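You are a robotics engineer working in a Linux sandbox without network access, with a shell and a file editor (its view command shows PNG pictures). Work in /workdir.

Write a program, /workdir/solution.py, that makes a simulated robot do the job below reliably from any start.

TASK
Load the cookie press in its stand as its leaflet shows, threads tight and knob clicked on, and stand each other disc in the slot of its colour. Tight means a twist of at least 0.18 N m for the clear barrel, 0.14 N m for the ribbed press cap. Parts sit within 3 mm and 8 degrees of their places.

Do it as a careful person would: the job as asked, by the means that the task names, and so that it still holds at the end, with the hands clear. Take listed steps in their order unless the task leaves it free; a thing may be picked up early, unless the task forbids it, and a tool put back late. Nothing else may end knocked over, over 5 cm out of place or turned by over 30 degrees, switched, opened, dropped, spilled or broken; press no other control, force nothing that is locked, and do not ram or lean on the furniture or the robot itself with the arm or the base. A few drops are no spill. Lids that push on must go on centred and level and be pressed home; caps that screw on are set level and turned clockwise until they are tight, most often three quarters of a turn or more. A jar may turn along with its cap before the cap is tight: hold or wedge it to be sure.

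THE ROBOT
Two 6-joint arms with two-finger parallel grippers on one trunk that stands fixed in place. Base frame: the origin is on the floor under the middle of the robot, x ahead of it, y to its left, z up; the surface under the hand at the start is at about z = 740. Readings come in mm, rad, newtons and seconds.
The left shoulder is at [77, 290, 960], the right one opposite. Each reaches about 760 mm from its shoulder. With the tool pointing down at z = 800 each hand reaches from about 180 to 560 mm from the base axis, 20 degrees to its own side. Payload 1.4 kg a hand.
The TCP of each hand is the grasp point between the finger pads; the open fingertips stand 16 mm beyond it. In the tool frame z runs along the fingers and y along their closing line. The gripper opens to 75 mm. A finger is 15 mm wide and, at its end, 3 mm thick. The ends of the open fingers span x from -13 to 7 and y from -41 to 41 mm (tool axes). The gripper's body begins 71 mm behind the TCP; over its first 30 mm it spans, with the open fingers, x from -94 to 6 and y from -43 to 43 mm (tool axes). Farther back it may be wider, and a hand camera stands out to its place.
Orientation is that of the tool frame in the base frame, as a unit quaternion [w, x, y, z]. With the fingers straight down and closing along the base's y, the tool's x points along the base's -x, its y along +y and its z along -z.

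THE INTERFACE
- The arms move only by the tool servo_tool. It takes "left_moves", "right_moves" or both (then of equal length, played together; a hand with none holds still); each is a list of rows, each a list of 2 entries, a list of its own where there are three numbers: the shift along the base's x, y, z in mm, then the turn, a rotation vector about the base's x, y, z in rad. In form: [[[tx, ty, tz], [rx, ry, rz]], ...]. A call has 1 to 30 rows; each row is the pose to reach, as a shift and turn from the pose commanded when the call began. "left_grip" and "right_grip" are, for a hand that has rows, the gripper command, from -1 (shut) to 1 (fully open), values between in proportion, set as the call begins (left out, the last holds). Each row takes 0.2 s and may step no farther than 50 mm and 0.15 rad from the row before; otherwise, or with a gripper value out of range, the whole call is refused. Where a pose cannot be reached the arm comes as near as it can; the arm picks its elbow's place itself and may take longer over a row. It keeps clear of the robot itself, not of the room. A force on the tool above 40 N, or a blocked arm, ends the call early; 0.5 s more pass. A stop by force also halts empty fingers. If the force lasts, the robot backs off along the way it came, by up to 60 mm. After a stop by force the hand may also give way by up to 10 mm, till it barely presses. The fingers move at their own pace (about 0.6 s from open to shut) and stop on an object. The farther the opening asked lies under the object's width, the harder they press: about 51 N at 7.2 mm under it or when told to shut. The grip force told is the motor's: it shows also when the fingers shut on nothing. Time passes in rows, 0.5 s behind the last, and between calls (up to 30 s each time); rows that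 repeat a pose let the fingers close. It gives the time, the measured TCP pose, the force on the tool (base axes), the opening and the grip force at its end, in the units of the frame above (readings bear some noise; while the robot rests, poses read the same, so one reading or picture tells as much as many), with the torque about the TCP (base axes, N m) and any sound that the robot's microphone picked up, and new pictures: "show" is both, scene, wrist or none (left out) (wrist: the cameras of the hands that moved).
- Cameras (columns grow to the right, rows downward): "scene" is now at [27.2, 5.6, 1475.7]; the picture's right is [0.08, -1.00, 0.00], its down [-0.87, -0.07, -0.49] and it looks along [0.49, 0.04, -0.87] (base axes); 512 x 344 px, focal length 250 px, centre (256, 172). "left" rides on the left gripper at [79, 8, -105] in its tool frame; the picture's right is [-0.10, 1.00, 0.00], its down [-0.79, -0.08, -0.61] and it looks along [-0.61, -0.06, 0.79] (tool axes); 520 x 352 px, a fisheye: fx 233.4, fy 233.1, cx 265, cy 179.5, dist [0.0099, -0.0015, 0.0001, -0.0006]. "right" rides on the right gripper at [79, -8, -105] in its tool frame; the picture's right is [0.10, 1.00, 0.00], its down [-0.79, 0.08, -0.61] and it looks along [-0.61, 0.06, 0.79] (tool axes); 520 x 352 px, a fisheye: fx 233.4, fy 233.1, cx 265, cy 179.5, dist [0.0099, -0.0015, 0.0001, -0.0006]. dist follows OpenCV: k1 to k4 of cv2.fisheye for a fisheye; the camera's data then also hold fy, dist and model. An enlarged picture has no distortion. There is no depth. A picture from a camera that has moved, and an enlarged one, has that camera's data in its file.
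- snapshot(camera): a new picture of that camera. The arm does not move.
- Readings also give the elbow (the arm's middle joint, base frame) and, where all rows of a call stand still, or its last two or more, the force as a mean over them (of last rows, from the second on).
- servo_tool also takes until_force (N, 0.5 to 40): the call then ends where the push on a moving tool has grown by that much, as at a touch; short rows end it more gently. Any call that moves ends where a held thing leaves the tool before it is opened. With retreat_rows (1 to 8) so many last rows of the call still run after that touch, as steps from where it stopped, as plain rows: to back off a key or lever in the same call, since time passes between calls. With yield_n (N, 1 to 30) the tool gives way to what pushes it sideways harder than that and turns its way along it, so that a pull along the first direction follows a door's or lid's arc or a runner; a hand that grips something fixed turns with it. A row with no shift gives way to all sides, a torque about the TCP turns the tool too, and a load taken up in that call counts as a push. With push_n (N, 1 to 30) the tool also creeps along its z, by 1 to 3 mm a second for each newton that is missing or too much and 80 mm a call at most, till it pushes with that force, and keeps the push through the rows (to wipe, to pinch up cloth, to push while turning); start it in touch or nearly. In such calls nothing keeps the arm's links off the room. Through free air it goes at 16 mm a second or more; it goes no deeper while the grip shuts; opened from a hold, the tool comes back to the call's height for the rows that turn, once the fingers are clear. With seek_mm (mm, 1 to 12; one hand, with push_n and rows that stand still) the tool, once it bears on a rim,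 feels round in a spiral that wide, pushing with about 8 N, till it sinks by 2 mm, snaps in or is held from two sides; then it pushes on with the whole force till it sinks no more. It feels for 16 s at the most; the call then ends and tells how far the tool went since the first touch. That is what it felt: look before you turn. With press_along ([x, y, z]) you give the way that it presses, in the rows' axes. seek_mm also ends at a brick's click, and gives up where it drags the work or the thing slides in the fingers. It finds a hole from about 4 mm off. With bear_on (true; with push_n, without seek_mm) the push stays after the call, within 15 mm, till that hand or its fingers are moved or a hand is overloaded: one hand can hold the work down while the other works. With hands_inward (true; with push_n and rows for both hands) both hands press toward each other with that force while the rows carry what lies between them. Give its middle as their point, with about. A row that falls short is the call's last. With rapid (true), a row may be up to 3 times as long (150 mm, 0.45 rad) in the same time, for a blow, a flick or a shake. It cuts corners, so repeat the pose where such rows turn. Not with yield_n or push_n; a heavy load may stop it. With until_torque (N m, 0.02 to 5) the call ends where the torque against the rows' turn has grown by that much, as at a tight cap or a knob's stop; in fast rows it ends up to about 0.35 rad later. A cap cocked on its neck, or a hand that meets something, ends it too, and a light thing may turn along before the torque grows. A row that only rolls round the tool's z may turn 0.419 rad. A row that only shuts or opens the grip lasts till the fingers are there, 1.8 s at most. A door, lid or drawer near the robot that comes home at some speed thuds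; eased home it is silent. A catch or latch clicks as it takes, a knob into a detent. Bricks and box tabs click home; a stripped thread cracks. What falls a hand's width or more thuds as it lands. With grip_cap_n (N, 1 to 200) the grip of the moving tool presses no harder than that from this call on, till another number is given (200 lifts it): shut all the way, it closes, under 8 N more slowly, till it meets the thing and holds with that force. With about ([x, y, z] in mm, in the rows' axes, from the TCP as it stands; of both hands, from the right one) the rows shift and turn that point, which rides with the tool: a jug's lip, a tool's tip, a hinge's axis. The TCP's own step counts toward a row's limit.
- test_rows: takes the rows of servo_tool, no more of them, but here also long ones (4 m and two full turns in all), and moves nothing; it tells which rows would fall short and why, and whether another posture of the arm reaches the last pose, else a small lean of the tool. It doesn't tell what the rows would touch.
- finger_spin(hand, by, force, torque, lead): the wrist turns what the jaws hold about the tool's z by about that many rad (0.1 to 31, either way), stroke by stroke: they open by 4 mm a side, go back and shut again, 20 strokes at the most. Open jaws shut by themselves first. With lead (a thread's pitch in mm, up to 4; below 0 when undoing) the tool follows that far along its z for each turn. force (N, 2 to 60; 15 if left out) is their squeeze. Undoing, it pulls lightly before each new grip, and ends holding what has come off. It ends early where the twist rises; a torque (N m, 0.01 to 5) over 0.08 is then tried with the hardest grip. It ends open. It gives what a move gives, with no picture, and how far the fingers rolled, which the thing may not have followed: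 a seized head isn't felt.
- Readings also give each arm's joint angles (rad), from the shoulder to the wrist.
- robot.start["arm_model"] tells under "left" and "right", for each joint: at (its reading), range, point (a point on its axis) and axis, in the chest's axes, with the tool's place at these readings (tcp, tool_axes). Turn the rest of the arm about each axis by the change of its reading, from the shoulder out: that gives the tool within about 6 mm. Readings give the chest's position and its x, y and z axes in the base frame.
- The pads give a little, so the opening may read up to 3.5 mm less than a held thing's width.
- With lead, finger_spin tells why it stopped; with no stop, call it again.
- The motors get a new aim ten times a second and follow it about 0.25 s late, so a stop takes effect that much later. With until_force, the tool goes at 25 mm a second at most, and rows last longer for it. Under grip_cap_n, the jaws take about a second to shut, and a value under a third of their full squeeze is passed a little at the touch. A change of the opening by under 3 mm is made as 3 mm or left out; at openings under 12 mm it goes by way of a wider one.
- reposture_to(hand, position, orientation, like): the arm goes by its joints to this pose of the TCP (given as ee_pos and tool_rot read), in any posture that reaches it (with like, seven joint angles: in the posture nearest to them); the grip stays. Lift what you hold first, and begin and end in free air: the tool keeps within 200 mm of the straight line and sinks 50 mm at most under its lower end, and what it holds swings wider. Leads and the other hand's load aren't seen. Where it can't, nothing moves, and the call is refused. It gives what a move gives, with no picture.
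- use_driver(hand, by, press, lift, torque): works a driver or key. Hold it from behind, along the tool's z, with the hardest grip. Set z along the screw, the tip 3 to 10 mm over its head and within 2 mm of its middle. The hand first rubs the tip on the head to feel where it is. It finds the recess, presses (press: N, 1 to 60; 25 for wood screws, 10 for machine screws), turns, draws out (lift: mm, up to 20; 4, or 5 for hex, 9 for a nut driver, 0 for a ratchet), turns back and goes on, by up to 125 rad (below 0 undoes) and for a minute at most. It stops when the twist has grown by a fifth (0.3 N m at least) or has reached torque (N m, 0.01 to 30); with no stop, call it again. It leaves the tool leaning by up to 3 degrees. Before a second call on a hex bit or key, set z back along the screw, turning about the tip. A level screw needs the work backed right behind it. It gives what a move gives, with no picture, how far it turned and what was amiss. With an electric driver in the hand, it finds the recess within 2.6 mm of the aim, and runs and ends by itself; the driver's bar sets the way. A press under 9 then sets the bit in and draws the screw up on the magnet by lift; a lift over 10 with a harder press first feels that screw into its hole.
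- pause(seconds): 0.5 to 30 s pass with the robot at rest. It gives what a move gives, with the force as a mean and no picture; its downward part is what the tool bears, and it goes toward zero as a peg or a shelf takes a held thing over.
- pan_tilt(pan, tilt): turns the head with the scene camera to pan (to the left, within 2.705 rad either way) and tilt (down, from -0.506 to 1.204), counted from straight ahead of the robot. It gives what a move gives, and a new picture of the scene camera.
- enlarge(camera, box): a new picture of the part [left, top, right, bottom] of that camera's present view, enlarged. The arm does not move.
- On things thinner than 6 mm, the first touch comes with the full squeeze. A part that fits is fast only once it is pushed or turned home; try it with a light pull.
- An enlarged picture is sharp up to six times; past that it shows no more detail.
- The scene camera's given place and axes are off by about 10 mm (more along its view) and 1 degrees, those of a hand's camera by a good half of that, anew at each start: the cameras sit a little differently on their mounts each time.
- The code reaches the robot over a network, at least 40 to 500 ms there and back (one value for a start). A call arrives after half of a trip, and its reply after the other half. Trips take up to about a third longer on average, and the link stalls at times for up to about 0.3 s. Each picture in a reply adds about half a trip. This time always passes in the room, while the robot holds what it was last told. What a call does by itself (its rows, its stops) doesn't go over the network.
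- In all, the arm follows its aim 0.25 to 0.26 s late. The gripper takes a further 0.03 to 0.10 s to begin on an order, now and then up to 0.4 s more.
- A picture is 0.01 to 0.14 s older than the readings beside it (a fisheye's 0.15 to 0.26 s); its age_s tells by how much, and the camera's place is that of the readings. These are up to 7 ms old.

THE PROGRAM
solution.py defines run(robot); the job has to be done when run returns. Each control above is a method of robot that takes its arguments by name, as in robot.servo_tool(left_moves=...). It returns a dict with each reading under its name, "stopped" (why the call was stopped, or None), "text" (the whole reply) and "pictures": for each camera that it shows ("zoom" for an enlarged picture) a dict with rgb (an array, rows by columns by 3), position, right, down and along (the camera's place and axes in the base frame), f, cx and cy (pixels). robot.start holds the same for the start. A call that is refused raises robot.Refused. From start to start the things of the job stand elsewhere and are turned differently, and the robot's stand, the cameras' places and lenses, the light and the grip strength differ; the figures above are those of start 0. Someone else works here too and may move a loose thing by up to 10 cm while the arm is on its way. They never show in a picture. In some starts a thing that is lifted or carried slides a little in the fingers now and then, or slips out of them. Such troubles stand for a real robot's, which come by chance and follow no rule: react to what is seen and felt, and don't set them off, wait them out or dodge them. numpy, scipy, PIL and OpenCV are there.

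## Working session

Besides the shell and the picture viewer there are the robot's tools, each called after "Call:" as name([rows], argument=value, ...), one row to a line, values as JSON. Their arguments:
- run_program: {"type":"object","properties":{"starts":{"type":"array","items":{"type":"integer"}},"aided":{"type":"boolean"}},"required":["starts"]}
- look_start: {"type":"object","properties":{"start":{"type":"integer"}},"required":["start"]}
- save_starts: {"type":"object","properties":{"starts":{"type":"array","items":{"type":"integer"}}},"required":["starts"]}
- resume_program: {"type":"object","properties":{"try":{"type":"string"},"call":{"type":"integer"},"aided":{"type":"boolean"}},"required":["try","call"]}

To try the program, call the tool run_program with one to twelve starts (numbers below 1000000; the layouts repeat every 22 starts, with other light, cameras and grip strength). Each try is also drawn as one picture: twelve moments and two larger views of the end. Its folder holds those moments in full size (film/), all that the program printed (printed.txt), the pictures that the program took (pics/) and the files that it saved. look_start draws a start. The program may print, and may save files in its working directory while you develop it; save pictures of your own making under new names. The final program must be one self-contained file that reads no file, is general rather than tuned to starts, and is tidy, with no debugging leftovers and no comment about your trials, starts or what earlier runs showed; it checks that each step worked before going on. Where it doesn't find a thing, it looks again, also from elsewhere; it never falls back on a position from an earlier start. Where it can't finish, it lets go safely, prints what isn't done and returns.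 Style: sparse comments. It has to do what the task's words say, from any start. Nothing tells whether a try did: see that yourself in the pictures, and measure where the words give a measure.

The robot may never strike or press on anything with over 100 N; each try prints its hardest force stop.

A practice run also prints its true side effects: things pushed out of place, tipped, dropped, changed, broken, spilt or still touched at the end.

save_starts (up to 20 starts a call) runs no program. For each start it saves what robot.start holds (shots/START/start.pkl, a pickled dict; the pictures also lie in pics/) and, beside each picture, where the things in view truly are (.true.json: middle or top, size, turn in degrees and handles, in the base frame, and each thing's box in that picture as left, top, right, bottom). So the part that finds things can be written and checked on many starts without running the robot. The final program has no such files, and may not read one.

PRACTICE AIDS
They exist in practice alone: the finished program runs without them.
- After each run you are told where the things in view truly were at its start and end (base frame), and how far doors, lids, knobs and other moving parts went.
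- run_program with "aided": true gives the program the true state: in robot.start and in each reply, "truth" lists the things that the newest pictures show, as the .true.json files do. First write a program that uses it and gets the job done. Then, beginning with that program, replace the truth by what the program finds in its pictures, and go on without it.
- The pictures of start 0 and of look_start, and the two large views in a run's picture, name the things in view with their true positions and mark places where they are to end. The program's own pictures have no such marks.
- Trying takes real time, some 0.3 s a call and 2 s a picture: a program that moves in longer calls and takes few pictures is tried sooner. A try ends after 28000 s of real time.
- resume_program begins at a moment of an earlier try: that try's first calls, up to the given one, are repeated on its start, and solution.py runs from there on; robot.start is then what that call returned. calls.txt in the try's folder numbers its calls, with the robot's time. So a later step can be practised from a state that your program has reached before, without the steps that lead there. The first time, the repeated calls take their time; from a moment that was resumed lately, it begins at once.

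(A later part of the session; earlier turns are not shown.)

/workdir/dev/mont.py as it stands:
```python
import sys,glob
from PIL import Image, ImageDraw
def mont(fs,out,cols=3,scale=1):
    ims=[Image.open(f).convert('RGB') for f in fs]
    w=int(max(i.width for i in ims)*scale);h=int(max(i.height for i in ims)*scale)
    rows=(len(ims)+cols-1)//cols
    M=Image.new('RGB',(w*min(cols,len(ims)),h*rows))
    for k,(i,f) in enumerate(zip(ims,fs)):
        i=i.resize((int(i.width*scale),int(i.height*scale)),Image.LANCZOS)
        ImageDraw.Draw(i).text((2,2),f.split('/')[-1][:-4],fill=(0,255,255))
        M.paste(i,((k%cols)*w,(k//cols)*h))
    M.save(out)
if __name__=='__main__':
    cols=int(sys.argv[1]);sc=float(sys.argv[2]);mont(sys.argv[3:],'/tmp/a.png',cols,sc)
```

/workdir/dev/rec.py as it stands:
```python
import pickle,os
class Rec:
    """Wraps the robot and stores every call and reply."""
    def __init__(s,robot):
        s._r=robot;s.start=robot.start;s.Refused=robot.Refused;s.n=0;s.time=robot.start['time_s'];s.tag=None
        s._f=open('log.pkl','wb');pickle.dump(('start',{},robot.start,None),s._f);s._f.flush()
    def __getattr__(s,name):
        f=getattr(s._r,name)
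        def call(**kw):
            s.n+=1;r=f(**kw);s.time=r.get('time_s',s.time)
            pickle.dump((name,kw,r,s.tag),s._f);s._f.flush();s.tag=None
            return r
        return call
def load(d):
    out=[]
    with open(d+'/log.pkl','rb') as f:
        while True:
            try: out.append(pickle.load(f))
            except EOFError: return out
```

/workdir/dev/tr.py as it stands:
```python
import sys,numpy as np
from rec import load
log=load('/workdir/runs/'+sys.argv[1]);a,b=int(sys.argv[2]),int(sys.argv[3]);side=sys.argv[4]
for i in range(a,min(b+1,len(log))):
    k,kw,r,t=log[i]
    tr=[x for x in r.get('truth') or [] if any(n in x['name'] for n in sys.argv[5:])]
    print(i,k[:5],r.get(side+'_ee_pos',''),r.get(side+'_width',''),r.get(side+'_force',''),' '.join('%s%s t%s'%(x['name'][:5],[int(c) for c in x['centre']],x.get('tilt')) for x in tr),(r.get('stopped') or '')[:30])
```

Call:
run_program(starts=[69,70,73,75,83,87,88,93,94,95,96,97], aided=true)

```text
start 69: the program ran to its end; ended at 974 s after 535 calls; force stops 0; side effects: none; picture: runs/037_start69/film.png
truly, at the start (base frame, mm): slate press stand middle [459.0, 58.0, 755.0], turned -100.0 degrees; nozzle ring middle [291.0, 251.0, 750.0], turned -148.0 degrees; tree disc middle [394.0, 386.0, 759.0], turned -117.0 degrees; chilled dough log middle [488.0, -206.0, 765.0], turned -76.0 degrees; press piston middle [335.0, 103.0, 779.0], turned 54.0 degrees; star disc middle [591.0, 43.0, 769.0], turned 0.0 degrees; heart disc middle [591.0, 115.0, 769.0], turned 0.0 degrees; fish disc middle [590.0, 7.0, 769.0], turned 0.0 degrees; shell disc middle [591.0, 79.0, 769.0], turned 0.0 degrees; clear barrel middle [518.0, 286.0, 764.0], turned 176.0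 degrees; ribbed press cap middle [312.0, -11.0, 748.0], turned 163.0 degrees; black palm knob middle [380.0, -157.0, 754.0], turned 125.0 degrees; dough coaster middle [375.0, -235.0, 742.0], turned 90.0 degrees; disc rest middle [394.0, 386.0, 749.0], turned 63.0 degrees; white disc holder middle [591.0, 61.0, 749.0], turned -90.0 degrees
truly, at the end (base frame, mm): slate press stand middle [460.0, 58.0, 755.0], turned -100.0 degrees; nozzle ring middle [475.0, 141.0, 772.0], turned 138.0 degrees; chilled dough log middle [476.0, 141.0, 797.0], turned -46.0 degrees; press piston middle [476.0, 141.0, 861.0], turned 57.0 degrees; star disc middle [459.0, 53.0, 772.0], turned 170.0 degrees; heart disc middle [453.0, 18.0, 772.0], turned 170.0 degrees; fish disc middle [447.0, -16.0, 772.0], turned 170.0 degrees; shell disc middle [394.0, 387.0, 759.0], turned -74.0 degrees; clear barrel middle [475.0, 141.0, 819.0], turned 68.0 degrees; ribbed press cap middle [475.0, 141.0, 864.0], turned 150.0 degrees; black palm knob middle [476.0, 141.0, 902.0], turned 158.0 degrees; purple lead middle [365.0, 520.0, 742.0]; disc rest middle [395.0, 386.0, 749.0], turned 63.0 degrees; blue lead middle [365.0, 636.0, 742.0]; dough coaster middle [375.0, -235.0, 742.0], turned 90.0 degrees; purple round plug middle [463.0, 494.0, 746.0], turned -90.0 degrees
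the shell disc is not in sight

start 70: the program ran to its end; ended at 791 s after 469 calls; force stops 0; side effects: none; picture: runs/037_start70/film.png
truly, at the start (base frame, mm): slate press stand middle [428.0, 141.0, 755.0], turned -96.0 degrees; nozzle ring middle [547.0, 339.0, 750.0], turned -162.0 degrees; tree disc middle [298.0, 457.0, 759.0], turned -105.0 degrees; chilled dough log middle [591.0, -206.0, 765.0], turned 87.0 degrees; press piston middle [492.0, -167.0, 779.0], turned -165.0 degrees; star disc middle [560.0, 125.0, 769.0], turned -6.0 degrees; fish disc middle [557.0, 89.0, 769.0], turned -6.0 degrees; shell disc middle [564.0, 160.0, 769.0], turned -6.0 degrees; clear barrel middle [423.0, 359.0, 764.0], turned -77.0 degrees; ribbed press cap middle [297.0, 101.0, 748.0], turned 68.0 degrees; black palm knob middle [407.0, -55.0, 754.0], turned -91.0 degrees; dough coaster middle [325.0, -185.0, 742.0], turned 90.0 degrees; disc rest middle [298.0, 457.0, 749.0], turned 75.0 degrees; white disc holder middle [562.0, 143.0, 749.0], turned -96.0 degrees; purple round plug middle [412.0, 544.0, 746.0], turned -90.0 degrees; purple lead middle [315.0, 570.0, 742.0]
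truly, at the end (base frame, mm): slate press stand middle [428.0, 141.0, 755.0], turned -96.0 degrees; nozzle ring middle [438.0, 226.0, 772.0], turned -157.0 degrees; tree disc middle [437.0, 226.0, 770.0], turned -142.0 degrees; chilled dough log middle [437.0, 226.0, 797.0], turned 141.0 degrees; press piston middle [438.0, 226.0, 861.0], turned -110.0 degrees; star disc middle [427.0, 137.0, 772.0], turned -6.0 degrees; heart disc middle [425.0, 102.0, 772.0], turned 174.0 degrees; fish disc middle [419.0, 67.0, 772.0], turned 174.0 degrees; shell disc middle [416.0, 32.0, 772.0], turned 174.0 degrees; clear barrel middle [438.0, 226.0, 819.0], turned -116.0 degrees; ribbed press cap middle [438.0, 226.0, 864.0], turned 89.0 degrees; black palm knob middle [438.0, 226.0, 902.0], turned -52.0 degrees; disc rest middle [298.0, 457.0, 749.0], turned 75.0 degrees; purple lead middle [315.0, 570.0, 742.0]; blue lead middle [314.0, 686.0, 742.0]; purple round plug middle [412.0, 544.0, 746.0], turned -90.0 degrees

start 73: the program ran to its end; ended at 583 s after 245 calls; force stops 0; side effects: none; picture: runs/037_start73/film.png
truly, at the start (base frame, mm): slate press stand middle [399.0, 39.0, 755.0], turned -87.0 degrees; nozzle ring middle [273.0, 59.0, 750.0], turned -146.0 degrees; tree disc middle [369.0, 247.0, 759.0], turned -127.0 degrees; chilled dough log middle [396.0, -309.0, 765.0], turned 180.0 degrees; press piston middle [238.0, -211.0, 779.0], turned 96.0 degrees; heart disc middle [525.0, 42.0, 769.0], turned -7.0 degrees; fish disc middle [512.0, -66.0, 769.0], turned -7.0 degrees; clear barrel middle [572.0, 159.0, 764.0], turned 86.0 degrees; ribbed press cap middle [432.0, -159.0, 748.0], turned -163.0 degrees; black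 palm knob middle [350.0, -186.0, 754.0], turned 140.0 degrees; disc rest middle [369.0, 247.0, 749.0], turned 53.0 degrees; dough coaster middle [325.0, -285.0, 742.0], turned 90.0 degrees; white disc holder middle [519.0, -12.0, 749.0], turned -97.0 degrees; purple round plug middle [413.0, 444.0, 746.0], turned -90.0 degrees; purple lead middle [315.0, 470.0, 742.0]; purple work lamp middle [520.0, 445.0, 784.0], turned -90.0 degrees
truly, at the end (base frame, mm): slate press stand middle [400.0, 39.0, 755.0], turned -87.0 degrees; nozzle ring middle [394.0, 124.0, 772.0], turned -148.0 degrees; tree disc middle [395.0, 123.0, 770.0], turned -141.0 degrees; chilled dough log middle [395.0, 123.0, 797.0], turned -123.0 degrees; press piston middle [254.0, -85.0, 752.0], turned 94.0 degrees; star disc middle [516.0, -30.0, 769.0], turned -7.0 degrees; heart disc middle [525.0, 42.0, 769.0], turned -7.0 degrees; shell disc middle [521.0, 6.0, 769.0], turned -7.0 degrees; clear barrel middle [394.0, 124.0, 819.0], turned -85.0 degrees; ribbed press cap middle [432.0, -159.0, 748.0], turned -163.0 degrees; black palm knob middle [350.0, -186.0, 754.0], turned 140.0 degrees; purple lead middle [315.0, 470.0, 742.0]; blue lead middle [314.0, 586.0, 742.0]; dough coaster middle [325.0, -285.0, 742.0], turned 90.0 degrees; purple round plug middle [413.0, 444.0, 746.0], turned -90.0 degrees; purple flat plug middle [412.0, 496.0, 745.0], turned -90.0 degrees
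no way to take the piston to its place

start 75: the program ran to its end; ended at 900 s after 444 calls; force stops 2, the hardest at 40 N; side effects: none; picture: runs/037_start75/film.png
truly, at the start (base frame, mm): slate press stand middle [457.0, 56.0, 755.0], turned 53.0 degrees; nozzle ring middle [515.0, 260.0, 750.0], turned -94.0 degrees; tree disc middle [425.0, 320.0, 759.0], turned -90.0 degrees; chilled dough log middle [355.0, -310.0, 765.0], turned 148.0 degrees; press piston middle [467.0, -130.0, 779.0], turned -165.0 degrees; star disc middle [632.0, 40.0, 769.0], turned 3.0 degrees; heart disc middle [628.0, 112.0, 769.0], turned 3.0 degrees; fish disc middle [634.0, 4.0, 769.0], turned 3.0 degrees; shell disc middle [630.0, 76.0, 769.0], turned 3.0 degrees; clear barrel middle [338.0, 333.0, 764.0], turned 54.0 degrees; ribbed press cap middle [588.0, -275.0, 748.0], turned 38.0 degrees; black palm knob middle [634.0, -126.0, 754.0], turned -167.0 degrees; disc rest middle [425.0, 320.0, 749.0], turned 90.0 degrees; dough coaster middle [425.0, -285.0, 742.0], turned 90.0 degrees; white disc holder middle [631.0, 58.0, 749.0], turned -87.0 degrees; purple lead middle [415.0, 470.0, 742.0]
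truly, at the end (base frame, mm): slate press stand middle [457.0, 56.0, 755.0], turned 53.0 degrees; nozzle ring middle [406.0, -12.0, 772.0], turned -69.0 degrees; tree disc middle [406.0, -12.0, 770.0], turned -60.0 degrees; chilled dough log middle [406.0, -12.0, 797.0], turned -161.0 degrees; press piston middle [431.0, -81.0, 766.0], turned -159.0 degrees; star disc middle [632.0, 40.0, 769.0], turned 3.0 degrees; heart disc middle [628.0, 112.0, 769.0], turned 3.0 degrees; fish disc middle [634.0, 4.0, 769.0], turned 3.0 degrees; shell disc middle [630.0, 76.0, 769.0], turned 3.0 degrees; clear barrel middle [406.0, -12.0, 819.0], turned 42.0 degrees; ribbed press cap middle [588.0, -275.0, 748.0], turned 38.0 degrees; black palm knob middle [634.0, -126.0, 754.0], turned -167.0 degrees; purple lead middle [415.0, 470.0, 742.0]; blue lead middle [415.0, 586.0, 742.0]; disc rest middle [425.0, 320.0, 749.0], turned 90.0 degrees; dough coaster middle [425.0, -285.0, 742.0], turned 90.0 degrees
the piston is not where it was

start 83: the program ran to its end; ended at 856 s after 478 calls; force stops 0; side effects: none; picture: runs/037_start83/film.png
truly, at the start (base frame, mm): slate press stand middle [414.0, -34.0, 755.0], turned -80.0 degrees; nozzle ring middle [281.0, 72.0, 750.0], turned -170.0 degrees; tree disc middle [392.0, 339.0, 759.0], turned -75.0 degrees; chilled dough log middle [222.0, -254.0, 765.0], turned 179.0 degrees; press piston middle [294.0, -198.0, 779.0], turned -171.0 degrees; star disc middle [542.0, 52.0, 769.0], turned 0.0 degrees; fish disc middle [542.0, 16.0, 769.0], turned 0.0 degrees; shell disc middle [542.0, 88.0, 769.0], turned 0.0 degrees; clear barrel middle [294.0, 237.0, 764.0], turned -11.0 degrees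; ribbed press cap middle [450.0, -246.0, 748.0], turned -145.0 degrees; black palm knob middle [297.0, -63.0, 754.0], turned 95.0 degrees; dough coaster middle [325.0, -285.0, 742.0], turned 90.0 degrees; white disc holder middle [542.0, 70.0, 749.0], turned -90.0 degrees; disc rest middle [392.0, 339.0, 749.0], turned 105.0 degrees; cookie press leaflet middle [720.0, -15.0, 873.0], turned -91.0 degrees
truly, at the end (base frame, mm): slate press stand middle [414.0, -34.0, 755.0], turned -80.0 degrees; nozzle ring middle [398.0, 50.0, 772.0], turned -141.0 degrees; tree disc middle [399.0, 50.0, 770.0], turned -95.0 degrees; chilled dough log middle [399.0, 50.0, 797.0], turned -66.0 degrees; press piston middle [399.0, 50.0, 861.0], turned -180.0 degrees; star disc middle [416.0, -39.0, 772.0], turned 11.0 degrees; heart disc middle [420.0, -74.0, 772.0], turned -171.0 degrees; fish disc middle [426.0, -109.0, 772.0], turned -175.0 degrees; shell disc middle [434.0, -142.0, 772.0], turned -170.0 degrees; clear barrel middle [398.0, 50.0, 819.0], turned 133.0 degrees; ribbed press cap middle [398.0, 50.0, 864.0], turned -106.0 degrees; black palm knob middle [399.0, 50.0, 902.0], turned 122.0 degrees; purple lead middle [315.0, 470.0, 742.0]; blue lead middle [314.0, 586.0, 742.0]; dough coaster middle [325.0, -285.0, 742.0], turned 90.0 degrees; purple round plug middle [413.0, 444.0, 746.0], turned -90.0 degrees

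start 87: the program ran to its end; ended at 1181 s after 609 calls; force stops 0; side effects: none; picture: runs/037_start87/film.png
truly, at the start (base frame, mm): slate press stand middle [366.0, -15.0, 755.0], turned -89.0 degrees; nozzle ring middle [222.0, 37.0, 750.0], turned -113.0 degrees; tree disc middle [236.0, 294.0, 759.0], turned -99.0 degrees; chilled dough log middle [302.0, -203.0, 765.0], turned 3.0 degrees; press piston middle [329.0, 192.0, 779.0], turned 167.0 degrees; star disc middle [481.0, -113.0, 769.0], turned 7.0 degrees; heart disc middle [473.0, -41.0, 769.0], turned 7.0 degrees; fish disc middle [485.0, -149.0, 769.0], turned 7.0 degrees; shell disc middle [477.0, -77.0, 769.0], turned 7.0 degrees; clear barrel middle [461.0, 222.0, 764.0], turned -108.0 degrees; ribbed press cap middle [215.0, -195.0, 748.0], turned -140.0 degrees; black palm knob middle [251.0, -88.0, 754.0], turned 65.0 degrees; white disc holder middle [479.0, -95.0, 749.0], turned -83.0 degrees; dough coaster middle [275.0, -335.0, 742.0], turned 90.0 degrees; disc rest middle [236.0, 294.0, 749.0], turned 81.0 degrees; cookie press leaflet middle [654.0, -55.0, 873.0], turned -88.0 degrees
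truly, at the end (base frame, mm): slate press stand middle [366.0, -15.0, 755.0], turned -90.0 degrees; nozzle ring middle [365.0, 70.0, 772.0], turned 149.0 degrees; chilled dough log middle [366.0, 70.0, 797.0], turned 33.0 degrees; press piston middle [366.0, 70.0, 861.0], turned 153.0 degrees; star disc middle [365.0, -20.0, 772.0], turned 0.0 degrees; heart disc middle [367.0, -55.0, 772.0], turned -179.0 degrees; fish disc middle [366.0, -90.0, 772.0], turned -180.0 degrees; shell disc middle [463.0, -87.0, 782.0], turned 168.0 degrees; clear barrel middle [365.0, 70.0, 819.0], turned 58.0 degrees; ribbed press cap middle [365.0, 70.0, 864.0], turned -78.0 degrees; black palm knob middle [366.0, 70.0, 902.0], turned -172.0 degrees; purple lead middle [265.0, 420.0, 742.0]; blue lead middle [265.0, 536.0, 742.0]; disc rest middle [236.0, 294.0, 749.0], turned 81.0 degrees; dough coaster middle [275.0, -335.0, 742.0], turned 90.0 degrees; purple flat plug middle [362.0, 446.0, 745.0], turned -90.0 degrees
the shell disc is not in sight

start 88: the program ran to its end; ended at 939 s after 441 calls; force stops 2, the hardest at 40 N; side effects: none; picture: runs/037_start88/film.png
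truly, at the start (base frame, mm): slate press stand middle [440.0, -141.0, 755.0], turned -94.0 degrees; nozzle ring middle [344.0, 68.0, 750.0], turned 84.0 degrees; tree disc middle [421.0, 259.0, 759.0], turned -122.0 degrees; chilled dough log middle [583.0, -228.0, 765.0], turned 139.0 degrees; press piston middle [328.0, -226.0, 779.0], turned -128.0 degrees; star disc middle [569.0, -21.0, 769.0], turned 16.0 degrees; heart disc middle [549.0, 49.0, 769.0], turned 16.0 degrees; fish disc middle [578.0, -55.0, 769.0], turned 16.0 degrees; shell disc middle [559.0, 14.0, 769.0], turned 16.0 degrees; clear barrel middle [548.0, 232.0, 764.0], turned 40.0 degrees; ribbed press cap middle [307.0, -130.0, 748.0], turned 177.0 degrees; black palm knob middle [541.0, -138.0, 754.0], turned 88.0 degrees; dough coaster middle [375.0, -335.0, 742.0], turned 90.0 degrees; disc rest middle [421.0, 259.0, 749.0], turned 58.0 degrees; white disc holder middle [564.0, -3.0, 749.0], turned -74.0 degrees; purple lead middle [365.0, 420.0, 742.0]
truly, at the end (base frame, mm): slate press stand middle [440.0, -141.0, 755.0], turned -94.0 degrees; nozzle ring middle [445.0, -56.0, 772.0], turned 84.0 degrees; chilled dough log middle [445.0, -57.0, 797.0], turned 147.0 degrees; press piston middle [445.0, -56.0, 861.0], turned -25.0 degrees; star disc middle [436.0, -180.0, 772.0], turned 176.0 degrees; heart disc middle [549.0, 48.0, 769.0], turned -5.0 degrees; fish disc middle [433.0, -251.0, 772.0], turned 176.0 degrees; shell disc middle [438.0, -146.0, 772.0], turned 176.0 degrees; clear barrel middle [445.0, -56.0, 819.0], turned -116.0 degrees; ribbed press cap middle [445.0, -56.0, 864.0], turned 152.0 degrees; black palm knob middle [481.0, -97.0, 776.0], turned 94.0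 degrees; purple lead middle [365.0, 420.0, 742.0]; blue lead middle [365.0, 536.0, 742.0]; dough coaster middle [375.0, -335.0, 742.0], turned 90.0 degrees; purple flat plug middle [462.0, 446.0, 745.0], turned -90.0 degrees; blue round plug middle [463.0, 510.0, 746.0], turned -90.0 degrees
the palm knob is not where it was

start 93: the program ran to its end; ended at 801 s after 356 calls; force stops 0; side effects: none; picture: runs/037_start93/film.png
truly, at the start (base frame, mm): slate press stand middle [381.0, -48.0, 755.0], turned -91.0 degrees; nozzle ring middle [280.0, 126.0, 750.0], turned -89.0 degrees; tree disc middle [270.0, 215.0, 759.0], turned -114.0 degrees; chilled dough log middle [432.0, -299.0, 765.0], turned 83.0 degrees; press piston middle [253.0, -225.0, 779.0], turned -10.0 degrees; star disc middle [528.0, -96.0, 769.0], turned 12.0 degrees; heart disc middle [514.0, -26.0, 769.0], turned 12.0 degrees; fish disc middle [536.0, -132.0, 769.0], turned 12.0 degrees; shell disc middle [521.0, -61.0, 769.0], turned 12.0 degrees; clear barrel middle [553.0, 131.0, 764.0], turned -106.0 degrees; ribbed press cap middle [235.0, -43.0, 748.0], turned 53.0 degrees; black palm knob middle [252.0, -412.0, 754.0], turned 73.0 degrees; disc rest middle [270.0, 215.0, 749.0], turned 66.0 degrees; white disc holder middle [525.0, -79.0, 749.0], turned -78.0 degrees; dough coaster middle [325.0, -385.0, 742.0], turned 90.0 degrees; purple round plug middle [413.0, 344.0, 746.0], turned -90.0 degrees
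truly, at the end (base frame, mm): slate press stand middle [381.0, -47.0, 755.0], turned -91.0 degrees; nozzle ring middle [382.0, 38.0, 772.0], turned -93.0 degrees; tree disc middle [383.0, 37.0, 770.0], turned -107.0 degrees; chilled dough log middle [383.0, 38.0, 797.0], turned 123.0 degrees; press piston middle [382.0, 37.0, 861.0], turned -43.0 degrees; star disc middle [527.0, -97.0, 769.0], turned 12.0 degrees; heart disc middle [512.0, -26.0, 769.0], turned 12.0 degrees; fish disc middle [534.0, -132.0, 769.0], turned 12.0 degrees; shell disc middle [519.0, -62.0, 769.0], turned 12.0 degrees; clear barrel middle [382.0, 38.0, 819.0], turned 106.0 degrees; ribbed press cap middle [382.0, 38.0, 864.0], turned -9.0 degrees; black palm knob middle [478.0, 277.0, 757.0], turned 54.0 degrees; blue lead middle [315.0, 486.0, 742.0]; purple lead middle [315.0, 370.0, 742.0]; dough coaster middle [325.0, -385.0, 742.0], turned 90.0 degrees; disc rest middle [270.0, 215.0, 749.0], turned 66.0 degrees
the palm knob is not where it was

start 94: the program ran to its end; ended at 257 s after 113 calls; force stops 0; side effects: none; picture: runs/037_start94/film.png
truly, at the start (base frame, mm): slate press stand middle [448.0, -150.0, 755.0], turned -93.0 degrees; nozzle ring middle [324.0, -13.0, 750.0], turned 34.0 degrees; tree disc middle [350.0, 206.0, 759.0], turned -116.0 degrees; chilled dough log middle [320.0, -195.0, 765.0], turned -165.0 degrees; press piston middle [341.0, -302.0, 779.0], turned -100.0 degrees; star disc middle [581.0, -178.0, 769.0], turned 8.0 degrees; heart disc middle [572.0, -106.0, 769.0], turned 8.0 degrees; fish disc middle [586.0, -213.0, 769.0], turned 8.0 degrees; shell disc middle [577.0, -142.0, 769.0], turned 8.0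 degrees; clear barrel middle [472.0, 122.0, 764.0], turned 169.0 degrees; ribbed press cap middle [477.0, -403.0, 748.0], turned -170.0 degrees; disc rest middle [350.0, 206.0, 749.0], turned 64.0 degrees; dough coaster middle [375.0, -435.0, 742.0], turned 90.0 degrees; white disc holder middle [579.0, -160.0, 749.0], turned -82.0 degrees; purple lead middle [365.0, 320.0, 742.0]; purple round plug middle [463.0, 294.0, 746.0], turned -90.0 degrees
truly, at the end (base frame, mm): slate press stand middle [448.0, -150.0, 755.0], turned -93.0 degrees; nozzle ring middle [452.0, -65.0, 773.0], turned 27.0 degrees; tree disc middle [361.0, 171.0, 744.0], turned -85.0 degrees; chilled dough log middle [320.0, -195.0, 765.0], turned -165.0 degrees; press piston middle [341.0, -302.0, 779.0], turned -100.0 degrees; star disc middle [581.0, -178.0, 769.0], turned 8.0 degrees; heart disc middle [572.0, -106.0, 769.0], turned 8.0 degrees; fish disc middle [586.0, -213.0, 769.0], turned 8.0 degrees; shell disc middle [577.0, -142.0, 769.0], turned 8.0 degrees; clear barrel middle [472.0, 122.0, 764.0], turned 169.0 degrees; ribbed press cap middle [477.0, -403.0, 748.0], turned -170.0 degrees; black palm knob middle [616.0, -412.0, 754.0], turned 51.0 degrees; dough coaster middle [375.0, -435.0, 742.0], turned 90.0 degrees; blue lead middle [364.0, 436.0, 742.0]; purple lead middle [365.0, 320.0, 742.0]; blue flat plug middle [462.0, 462.0, 745.0], turned -90.0 degrees
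the tree disc is not where it was

start 95: the program ran to its end; ended at 1793 s after 471 calls; force stops 0; side effects: none; picture: runs/037_start95/film.png
truly, at the start (base frame, mm): slate press stand middle [399.0, 39.0, 755.0], turned -87.0 degrees; nozzle ring middle [273.0, 59.0, 750.0], turned -146.0 degrees; tree disc middle [369.0, 247.0, 759.0], turned -127.0 degrees; chilled dough log middle [396.0, -309.0, 765.0], turned 180.0 degrees; press piston middle [238.0, -211.0, 779.0], turned 96.0 degrees; star disc middle [516.0, -30.0, 769.0], turned -7.0 degrees; heart disc middle [525.0, 42.0, 769.0], turned -7.0 degrees; fish disc middle [512.0, -66.0, 769.0], turned -7.0 degrees; shell disc middle [521.0, 6.0, 769.0], turned -7.0 degrees; clear barrel middle [572.0, 159.0, 764.0], turned 86.0 degrees; ribbed press cap middle [432.0, -159.0, 748.0], turned -163.0 degrees; black palm knob middle [350.0, -186.0, 754.0], turned 140.0 degrees; dough coaster middle [325.0, -285.0, 742.0], turned 90.0 degrees; disc rest middle [369.0, 247.0, 749.0], turned 53.0 degrees; white disc holder middle [519.0, -12.0, 749.0], turned -97.0 degrees; purple round plug middle [413.0, 444.0, 746.0], turned -90.0 degrees
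truly, at the end (base frame, mm): slate press stand middle [399.0, 39.0, 755.0], turned -87.0 degrees; nozzle ring middle [395.0, 124.0, 772.0], turned -148.0 degrees; chilled dough log middle [394.0, 123.0, 797.0], turned -120.0 degrees; press piston middle [319.0, 167.0, 763.0], turned -136.0 degrees; star disc middle [518.0, -29.0, 769.0], turned 173.0 degrees; heart disc middle [400.0, 34.0, 772.0], turned -176.0 degrees; shell disc middle [522.0, 7.0, 769.0], turned 173.0 degrees; clear barrel middle [395.0, 124.0, 819.0], turned -158.0 degrees; ribbed press cap middle [432.0, -159.0, 748.0], turned -163.0 degrees; black palm knob middle [350.0, -186.0, 754.0], turned 140.0 degrees; purple lead middle [315.0, 470.0, 742.0]; blue lead middle [314.0, 586.0, 742.0]; dough coaster middle [325.0, -285.0, 742.0], turned 90.0 degrees; purple round plug middle [413.0, 444.0, 746.0], turned -90.0 degrees; purple flat plug middle [412.0, 496.0, 745.0], turned -90.0 degrees; blue round plug middle [412.0, 560.0, 746.0], turned -90.0 degrees
the piston is not in sight

start 96: the program ran to its end; ended at 766 s after 443 calls; force stops 0; side effects: none; picture: runs/037_start96/film.png
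truly, at the start (base frame, mm): slate press stand middle [402.0, -28.0, 755.0], turned 92.0 degrees; nozzle ring middle [505.0, 122.0, 750.0], turned -96.0 degrees; tree disc middle [288.0, 109.0, 759.0], turned -83.0 degrees; chilled dough log middle [416.0, -438.0, 765.0], turned -139.0 degrees; press piston middle [331.0, -212.0, 779.0], turned -116.0 degrees; star disc middle [523.0, -51.0, 769.0], turned 0.0 degrees; heart disc middle [523.0, 21.0, 769.0], turned 0.0 degrees; fish disc middle [523.0, -87.0, 769.0], turned 0.0 degrees; shell disc middle [523.0, -15.0, 769.0], turned 0.0 degrees; clear barrel middle [467.0, 206.0, 764.0], turned -156.0 degrees; ribbed press cap middle [288.0, -82.0, 748.0], turned -96.0 degrees; black palm knob middle [497.0, -326.0, 754.0], turned 33.0 degrees; disc rest middle [288.0, 109.0, 749.0], turned 97.0 degrees; white disc holder middle [523.0, -33.0, 749.0], turned -90.0 degrees; dough coaster middle [325.0, -385.0, 742.0], turned 90.0 degrees; purple round plug middle [413.0, 344.0, 746.0], turned -90.0 degrees
truly, at the end (base frame, mm): slate press stand middle [402.0, -28.0, 755.0], turned 92.0 degrees; nozzle ring middle [405.0, -113.0, 772.0], turned -150.0 degrees; tree disc middle [404.0, -113.0, 770.0], turned -174.0 degrees; chilled dough log middle [406.0, -113.0, 797.0], turned 5.0 degrees; press piston middle [405.0, -113.0, 861.0], turned -100.0 degrees; star disc middle [403.0, -23.0, 772.0], turned 2.0 degrees; heart disc middle [402.0, 13.0, 772.0], turned -178.0 degrees; fish disc middle [399.0, 47.0, 772.0], turned -178.0 degrees; shell disc middle [398.0, 82.0, 772.0], turned -179.0 degrees; clear barrel middle [405.0, -113.0, 819.0], turned -10.0 degrees; ribbed press cap middle [405.0, -113.0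, 864.0], turned -141.0 degrees; black palm knob middle [405.0, -113.0, 902.0], turned 57.0 degrees; blue lead middle [315.0, 486.0, 742.0]; purple lead middle [315.0, 370.0, 742.0]; dough coaster middle [325.0, -385.0, 742.0], turned 90.0 degrees; blue round plug middle [413.0, 460.0, 746.0], turned -90.0 degrees

start 97: the program ran to its end; ended at 896 s after 424 calls; force stops 0; side effects: none; picture: runs/037_start97/film.png
truly, at the start (base frame, mm): slate press stand middle [457.0, 56.0, 755.0], turned 53.0 degrees; nozzle ring middle [515.0, 260.0, 750.0], turned -94.0 degrees; tree disc middle [425.0, 320.0, 759.0], turned -90.0 degrees; chilled dough log middle [355.0, -310.0, 765.0], turned 148.0 degrees; press piston middle [467.0, -130.0, 779.0], turned -165.0 degrees; star disc middle [632.0, 40.0, 769.0], turned 3.0 degrees; heart disc middle [628.0, 112.0, 769.0], turned 3.0 degrees; fish disc middle [634.0, 4.0, 769.0], turned 3.0 degrees; shell disc middle [630.0, 76.0, 769.0], turned 3.0 degrees; clear barrel middle [338.0, 333.0, 764.0], turned 54.0 degrees; ribbed press cap middle [588.0, -275.0, 748.0], turned 38.0 degrees; black palm knob middle [634.0, -126.0, 754.0], turned -167.0 degrees; disc rest middle [425.0, 320.0, 749.0], turned 90.0 degrees; purple lead middle [415.0, 470.0, 742.0]; purple round plug middle [513.0, 444.0, 746.0], turned -90.0 degrees; purple flat plug middle [512.0, 496.0, 745.0], turned -90.0 degrees
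truly, at the end (base frame, mm): slate press stand middle [457.0, 56.0, 755.0], turned 53.0 degrees; nozzle ring middle [406.0, -12.0, 772.0], turned -129.0 degrees; tree disc middle [406.0, -13.0, 770.0], turned -142.0 degrees; chilled dough log middle [406.0, -11.0, 797.0], turned -169.0 degrees; press piston middle [407.0, -12.0, 861.0], turned -157.0 degrees; star disc middle [460.0, 59.0, 772.0], turned 42.0 degrees; heart disc middle [482.0, 87.0, 772.0], turned 143.0 degrees; fish disc middle [502.0, 116.0, 772.0], turned 143.0 degrees; shell disc middle [558.0, 50.0, 741.0], turned 107.0 degrees; clear barrel middle [406.0, -12.0, 819.0], turned 175.0 degrees; ribbed press cap middle [406.0, -12.0, 864.0], turned 81.0 degrees; black palm knob middle [407.0, -12.0, 902.0], turned -145.0 degrees; purple lead middle [415.0, 470.0, 742.0]; blue lead middle [415.0, 586.0, 742.0]; disc rest middle [425.0, 320.0, 749.0], turned 90.0 degrees; dough coaster middle [425.0, -285.0, 742.0], turned 90.0 degrees
no way to take the shell disc to its place
```

```bash
cd /workdir && . dev/env; show(){ echo "== $1"; cut -c1-$3 runs/037_start$1/notes.txt | awk -v a=$2 '$1>=a' | grep -v -E ' stand sup|== save|stroke|twist|poised|at grasp|held |pressed| down ' | head -${4:-30}; }; for s in 69 73 75 87 88 93 94 95 97; do echo $s $(grep INJECT runs/037_start$s/notes.txt | awk '{print $1,$5}'); done; show 69 $(grep INJECT runs/037_start69/notes.txt | tail -1 | awk '{print $1}') 120; show 73 $(grep INJECT runs/037_start73/notes.txt | tail -1 | awk '{print $1}') 120 14
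```

```text
69 117 shell 231 dough 427 fish
73 187 piston
75 31 nozzle 359 piston
87 96 clear 312 press 486 shell
88 276 piston 386 palm
93 170 piston 258 palm
94
95 34 nozzle 297 piston
97 91 clear 220 press 380 shell
== 69
427   730 INJECT drop fish disc 0.99 [437.5, -28.0, 841.4]
427   730 TROUBLE injected
430   733 seated fish disc sup 0.35/11 [-1.0 -2.7 -1.0|5.2 -0.9 -2.0]
436   739 survey {'fish disc': [448, -34, 786, 90], 'shell disc': [413, 384, 742, 0]}
438   747 leaning 0.98 0.98 1
438   747 fish disc sup 0.98/47 [-2.1 -1.1 -1.3|0.1 0.1 -0.0]
438   747 plan fish disc left faces 0 0.10 0.09 None None
441   758 leaning 0.91 0.93 1
441   758 fish disc sup 0.91/64 [1.3 0.9 0.9|-0.2 -0.1 0.1]
449   770 gripped 2.50 18.90 [-1.7 0.8 -0.2|0.3 0.1 0.1]
461   782 dipped [-1.8 0.7 -5.2|0.3 0.5 -0.5] [-0.1, -0.9, 2.2]
467   789 seated fish disc sup 0.77/24 [-0.0 0.1 -0.2|-0.1 0.0 0.5]
469   799 leaning 0.32 0.80 2
469   799 shell disc sup 0.80/77 [-8.1 -6.8 16.1|0.2 0.3 -72.2]
469   799 TROUBLE no way to take the shell disc to its place
475   809 survey {'shell disc': [413, 384, 742, 0]}
477   814 leaning 0.32 0.78 2
477   814 shell disc sup 0.78/75 [-8.0 -5.7 16.5|0.6 0.4 -143.6]
477   814 TROUBLE no way to take the shell disc to its place
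483   824 survey {'shell disc': [413, 384, 742, 0]}
485   829 leaning 0.23 0.21 1
485   829 shell disc sup 0.23/22 [-4.7 -6.5 0.1|-0.1 0.1 -0.0]
485   829 TROUBLE the shell disc is not where it was
490   835 survey {'shell disc': False}
504   889 TROUBLE the shell disc is not in sight
510   897 survey {'shell disc': [413, 384, 742, 0]}
512   902 leaning 0.22 0.34 1
512   902 shell disc sup 0.22/21 [-4.3 -6.8 0.1|-0.1 0.1 -0.0]
512   902 TROUBLE the shell disc is not where it was
517   908 survey {'shell disc': False}
== 73
187   352 INJECT drop piston 0.57 [373.3, -10.4, 954.8]
187   352 TROUBLE injected
197   360 survey {'piston': [253, -89, 752, 104], 'press cap': [428, -166, 748, 0], 'palm knob': [346, -191, 754, 0]}
199   387 leaning 0.54 0.51 2
199   387 piston sup 0.54/70 [-3.9 3.1 -1.1|-0.0 0.1 -0.6]
199   387 TROUBLE no way to take the piston to its place
208   404 survey {'piston': [253, -89, 752, 104], 'press cap': [428, -166, 748, 0], 'palm knob': [346, -191, 754, 0]}
210   434 leaning 0.54 0.50 2
210   434 piston sup 0.54/70 [-4.0 3.1 -1.2|0.0 -0.0 -0.3]
210   434 TROUBLE no way to take the piston to its place
219   451 survey {'piston': [253, -91, 753, 103], 'press cap': [428, -165, 748, 0], 'palm knob': [346, -191, 754, 0]}
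221   478 leaning 0.50 0.45 2
221   478 piston sup 0.50/65 [-4.0 0.5 -1.0|-0.3 1.4 -5.8]
221   478 TROUBLE no way to take the piston to its place
```

```bash
cd /workdir && . dev/env; show(){ echo "== $1"; cut -c1-$3 runs/037_start$1/notes.txt | awk -v a=$2 '$1>=a' | grep -v -E ' stand sup|== save|stroke|twist|poised|at grasp|held |pressed| down ' | head -${4:-30}; }; show 75 359 110 26; show 87 486 110 12; show 88 386 110 24; show 93 258 110 26; show 94 40 130 24
```

```text
== 75
359   712 INJECT drop piston 0.18 [458.8, -103.5, 916.2]
359   712 TROUBLE injected
369   720 survey {'piston': [426, -85, 765, 82], 'press cap': [584, -280, 748, 0], 'palm knob': [632, -133, 75
371   738 leaning 0.48 0.56 2
371   738 piston sup 0.48/64 [-1.7 -2.3 0.1|0.2 0.4 0.2]
371   738 plan piston right side -54 8.50 4.87 None None
373   747 leaning 0.76 0.74 1
373   747 piston sup 0.76/98 [1.1 0.9 0.6|1.0 1.2 -0.5]
384   761 TROUBLE stopped in row 3 (right hand): the force on the tool passed its limit at 40 N (the readings 
394   769 survey {'piston': [426, -85, 765, 82], 'press cap': [584, -280, 748, 0], 'palm knob': [632, -132, 75
396   789 leaning 0.54 0.65 2
396   789 piston sup 0.54/72 [0.1 -1.8 -0.5|0.5 0.8 0.0]
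396   789 plan piston right side -54 9.48 4.87 None None
398   796 leaning 0.82 0.81 1
398   796 piston sup 0.82/96 [-0.6 0.4 0.5|0.8 1.0 -0.5]
408   810 TROUBLE stopped in row 3 (right hand): the force on the tool passed its limit at 40 N (the readings 
418   818 survey {'piston': [424, -82, 773, 137], 'press cap': [585, -279, 748, 0], 'palm knob': [633, -132, 7
420   838 leaning 0.17 0.16 2
420   838 piston sup 0.17/20 [10.4 -3.2 0.1|-0.2 -0.3 -3.5]
420   838 TROUBLE the piston is not where it was
429   847 survey {'piston': [473, -139, 753, 103], 'press cap': [584, -280, 748, 0], 'palm knob': [633, -132, 
431   865 leaning 0.29 0.34 4
431   865 piston sup 0.29/39 [-1.4 -2.0 -1.3|0.0 0.2 0.8]
431   865 TROUBLE the piston is not where it was
440   873 survey {'piston': [424, -82, 773, 137], 'press cap': [585, -279, 748, 0], 'palm knob': [633, -132, 7
442   893 leaning 0.15 0.18 1
== 87
486   836 INJECT drop shell disc 0.20 [438.2, -91.7, 875.9]
486   836 TROUBLE injected
492   844 survey {'shell disc': False}
494   853 seated shell disc sup 0.06/2 [-0.3 0.1 -0.6|0.2 0.0 -0.3]
497   858 seated shell disc sup 0.06/1 [-0.1 -0.1 0.1|0.2 0.0 0.1]
503   869 seated shell disc sup 0.06/2 [0.1 -0.3 0.8|-0.2 -0.0 -0.2]
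510   909 seated shell disc sup 0.26/14 [-0.3 -0.1 0.1|0.6 0.0 0.9]
511   909 TROUBLE the shell disc is not in sight
516   918 survey {'shell disc': False}
518   926 seated shell disc sup 0.13/4 [0.0 -0.1 -0.1|-0.8 -0.0 -0.1]
521   933 seated shell disc sup 0.06/1 [0.1 0.1 0.2|0.0 0.0 -0.1]
527   944 seated shell disc sup 0.10/3 [0.1 -0.3 0.8|-0.2 -0.0 -0.2]
== 88
386   732 INJECT drop palm knob 0.81 [433.3, -55.5, 956.4]
386   732 TROUBLE injected
389   736 seated palm knob sup 0.10/9 [-0.2 0.3 0.3|-0.0 -1.3 -0.0]
397   742 survey {'palm knob': [642, 457, 760, 130], 'star disc': [434, -178, 772, 90], 'fish disc': [430, -24
398   772 TROUBLE stopped in row 18 (left hand): the force on the tool passed its limit at 40 N (the readings 
408   780 survey {'palm knob': [642, 457, 760, 131], 'star disc': [434, -178, 772, 90], 'fish disc': [430, -24
409   811 TROUBLE stopped in row 19 (left hand): the force on the tool passed its limit at 40 N (the readings 
419   819 survey {'palm knob': [642, 457, 760, 131], 'star disc': [434, -178, 772, 90], 'fish disc': [430, -24
421   853 leaning 0.23 0.16 2
421   853 palm knob sup 0.23/29 [-5.0 2.5 -0.8|0.0 0.4 -0.6]
421   853 TROUBLE the palm knob is not where it was
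430   861 survey {'palm knob': [642, 457, 760, 131], 'star disc': [434, -178, 772, 90], 'fish disc': [430, -24
430   861 TROUBLE no way to take the palm knob to its place
437   905 survey {'palm knob': [642, 457, 760, 130], 'star disc': [434, -178, 772, 90], 'fish disc': [430, -24
439   931 leaning 0.11 0.12 3
439   931 palm knob sup 0.11/11 [-10.6 -2.1 -2.0|-0.1 0.5 -0.8]
439   931 TROUBLE the palm knob is not where it was
439   931 CRASH Trouble('the palm knob is not where it was')
== 93
258   491 INJECT drop palm knob 0.62 [436.2, -130.7, 921.3]
258   491 TROUBLE injected
265   499 survey {'palm knob': [480, -160, 754, 0]}
267   510 leaning 0.57 0.95 2
267   510 palm knob sup 0.95/72 [3.6 -2.9 -7.9|-0.7 0.7 -0.0]
267   510 plan palm knob right above 16 0.22 0.40 None None
269   516 leaning 0.77 0.80 1
269   516 palm knob sup 0.77/68 [-0.3 0.7 -0.9|0.3 -0.3 -0.0]
275   524 gripped 36.70 37.30 [-0.2 0.3 -0.5|0.1 -0.6 0.5]
278   528 slid 0 31 37
287   539 dipped [-2.0 0.4 -1.0|0.7 -1.1 0.3] [0.0, 0.1, 1.5]
295   549 dipped [-1.1 -1.5 -2.5|0.5 -0.5 -0.1] [-3.2, -2.3, 0.7]
308   566 seated palm knob sup 0.10/9 [-0.5 -0.5 -2.1|0.3 -0.5 0.0]
317   574 survey {'palm knob': [462, 286, 759, 90]}
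319   620 leaning 0.28 0.43 5
319   620 palm knob sup 0.28/37 [-10.3 -0.3 10.4|120.1 14.3 120.1]
319   620 TROUBLE the palm knob is not where it was
328   629 survey {'palm knob': [462, 286, 759, 90]}
330   666 leaning 0.28 0.43 5
330   666 palm knob sup 0.28/37 [-10.6 -0.3 9.7|119.9 14.7 119.8]
330   666 TROUBLE the palm knob is not where it was
339   675 survey {'palm knob': [461, 286, 759, 90]}
341   715 leaning 0.29 0.39 5
341   715 palm knob sup 0.29/39 [-10.3 -0.1 10.4|119.5 15.5 119.4]
341   715 TROUBLE the palm knob is not where it was
350   723 survey {'palm knob': [460, 287, 757, 63]}
== 94
 41    82 seated nozzle ring sup 0.91/113 [0.1 0.3 -0.6|0.2 -0.2 -0.1]
 41    82 plan tree disc left above 24 0.39 0.99 None None
 44    93 tree disc sup 0.86/71 [-2.3 -2.1 0.9|0.5 0.1 0.1]
 47    97 tree disc sup 0.92/72 [0.4 -0.2 0.7|0.3 0.0 0.0]
 51   108 gripped 0.00 31.20 [-0.3 -0.1 0.3|-0.1 0.2 0.0]
 52   110 TROUBLE the fingers missed the tree disc
 57   118 survey {'tree disc': [343, 207, 760, 0], 'clear barrel': [465, 128, 764, 90], 'dough log': [317, -188, 765, 0], 'piston'
 57   118 plan tree disc left above 24 0.39 0.99 None None
 59   127 tree disc sup 0.87/73 [0.2 0.6 0.3|0.3 0.1 0.1]
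 62   132 tree disc sup 0.93/74 [0.6 0.4 0.7|0.2 -0.1 0.0]
 65   140 gripped 0.00 21.70 [0.3 -0.3 -0.1|-0.4 -0.3 0.0]
 66   142 TROUBLE the fingers missed the tree disc
 71   150 survey {'tree disc': [343, 203, 760, 0], 'clear barrel': [465, 127, 764, 90], 'dough log': [317, -187, 765, 0], 'piston'
 73   158 leaning 0.36 0.66 1
 73   158 tree disc sup 0.66/63 [3.5 -3.4 7.6|2.1 0.5 0.0]
 73   158 plan tree disc left above 24 0.37 1.01 None None
 75   163 leaning 0.53 0.83 1
 75   163 tree disc sup 0.83/71 [-2.9 -1.0 -5.9|-1.5 -0.7 -0.0]
 78   167 tree disc sup 0.91/73 [-0.5 -0.7 -0.1|-0.1 0.2 -0.0]
 80   174 gripped 0.00 42.00 [0.6 0.6 0.0|0.0 -0.1 0.2]
 81   176 TROUBLE the fingers missed the tree disc
 87   183 survey {'tree disc': [355, 176, 742, 0], 'clear barrel': [466, 128, 764, 90], 'dough log': [317, -187, 765, 0], 'piston'
 89   193 leaning 0.42 0.42 1
 89   193 tree disc sup 0.42/40 [4.7 -6.8 0.3|-0.0 -0.1 0.0]
```

```bash
cd /workdir && . dev/env; python3 dev/tr.py 037_start94 43 53 left tree | cut -c1-120; cut -c1-130 runs/037_start94/notes.txt | awk '$1>=44 && $1<=81' | grep -E 'at grasp|tree disc sup|gripped'; python3 dev/mont.py 3 1 $(ls runs/037_start94/fits/0{44,47,62,78}_*tree*); ls runs/037_start94/pics | awk -F_ '$1>=44 && $1<=52'; grep -h -B3 'gripped' runs/03[467]*/notes.txt | grep -A3 'tree disc sup' | grep -E 'gripped' | awk '{printf "%s/%s ",$4,$8}'
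```

```text
43 servo [329.5, 219.7, 797.6] 66.9 [3.5, -0.6, 0.8] tree [350, 206, 759] t0 
44 enlar    tree [350, 206, 759] t0 
45 servo [325.9, 217.5, 782.7] 66.9 [0.9, 1.2, 2.7] tree [350, 206, 759] t0 
46 servo [326.9, 217.6, 771.1] 66.9 [0.3, 0.5, 1.6] tree [350, 206, 759] t0 
47 enlar    tree [350, 206, 759] t0 
48 servo [328.5, 217.2, 784.6] 66.9 [0.3, 0.4, -3.8] tree [350, 206, 759] t0 
49 servo [327.5, 217.2, 772.8] 66.9 [1.3, 0.4, 2.7] tree [350, 206, 759] t0 
50 servo [327.7, 217.9, 773.0] 66.9 [0.0, -0.3, -1.8] tree [350, 206, 759] t0 
51 servo [327.9, 217.8, 773.0] 0.0 [-2.6, 0.9, 0.9] tree [350, 204, 759] t0 
52 servo [328.0, 217.8, 773.1] 67.3 [-1.2, 0.7, -0.9] tree [350, 204, 759] t0 
53 servo [329.2, 217.6, 798.3] 67.3 [0.2, -0.2, -2.3] tree [350, 204, 759] t0 
 44    93 tree disc sup 0.86/71 [-2.3 -2.1 0.9|0.5 0.1 0.1]
 47    97 tree disc sup 0.92/72 [0.4 -0.2 0.7|0.3 0.0 0.0]
 50   103 at grasp [-0.5 -0.2 0.5|-0.2 0.2 -0.1]
 51   108 gripped 0.00 31.20 [-0.3 -0.1 0.3|-0.1 0.2 0.0]
 59   127 tree disc sup 0.87/73 [0.2 0.6 0.3|0.3 0.1 0.1]
 62   132 tree disc sup 0.93/74 [0.6 0.4 0.7|0.2 -0.1 0.0]
 64   135 at grasp [0.0 -0.3 -0.2|-0.3 -0.3 -0.0]
 65   140 gripped 0.00 21.70 [0.3 -0.3 -0.1|-0.4 -0.3 0.0]
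 73   158 tree disc sup 0.66/63 [3.5 -3.4 7.6|2.1 0.5 0.0]
 75   163 tree disc sup 0.83/71 [-2.9 -1.0 -5.9|-1.5 -0.7 -0.0]
 78   167 tree disc sup 0.91/73 [-0.5 -0.7 -0.1|-0.1 0.2 -0.0]
 79   169 at grasp [0.4 0.8 -0.1|0.1 -0.1 0.2]
 80   174 gripped 0.00 42.00 [0.6 0.6 0.0|0.0 -0.1 0.2]
46.40/0.3|0.1 46.80/-0.3|-0.2 46.60/0.7|-0.1 46.50/0.9|0.1 46.30/2.5|-0.0 46.70/0.8|-0.0 46.30/2.0|-0.0 46.90/0.2|-0.1 47.00/-1.2|0.1 46.80/0.8|0.0 46.30/-0.3|0.0 46.40/-0.0|0.1 46.50/-0.6|-0.0 46.50/0.1|0.3 46.60/0.8|-0.2 46.60/0.3|-0.2 46.90/-0.1|-0.1 46.50/0.6|0.4 46.30/-0.3|-0.2 46.50/0.4|0.1 46.40/0.5|-0.2 46.90/-0.8|0.0 47.00/-0.0|-0.2 47.00/0.4|-0.2 46.90/-0.5|0.1 47.00/-0.1|-0.3 47.00/0.7|0.4 46.90/1.0|0.2 46.60/0.1|-0.5 46.50/0.0|-0.1 46.60/-0.2|-0.4 46.60/0.6|0.1 0.00/0.3|-0.1 0.00/-0.1|-0.4 0.00/0.0|0.0 46.80/1.0|-0.2 46.50/-0.1|0.1 46.80/-0.7|0.3 46.80/-0.5|0.1 
```

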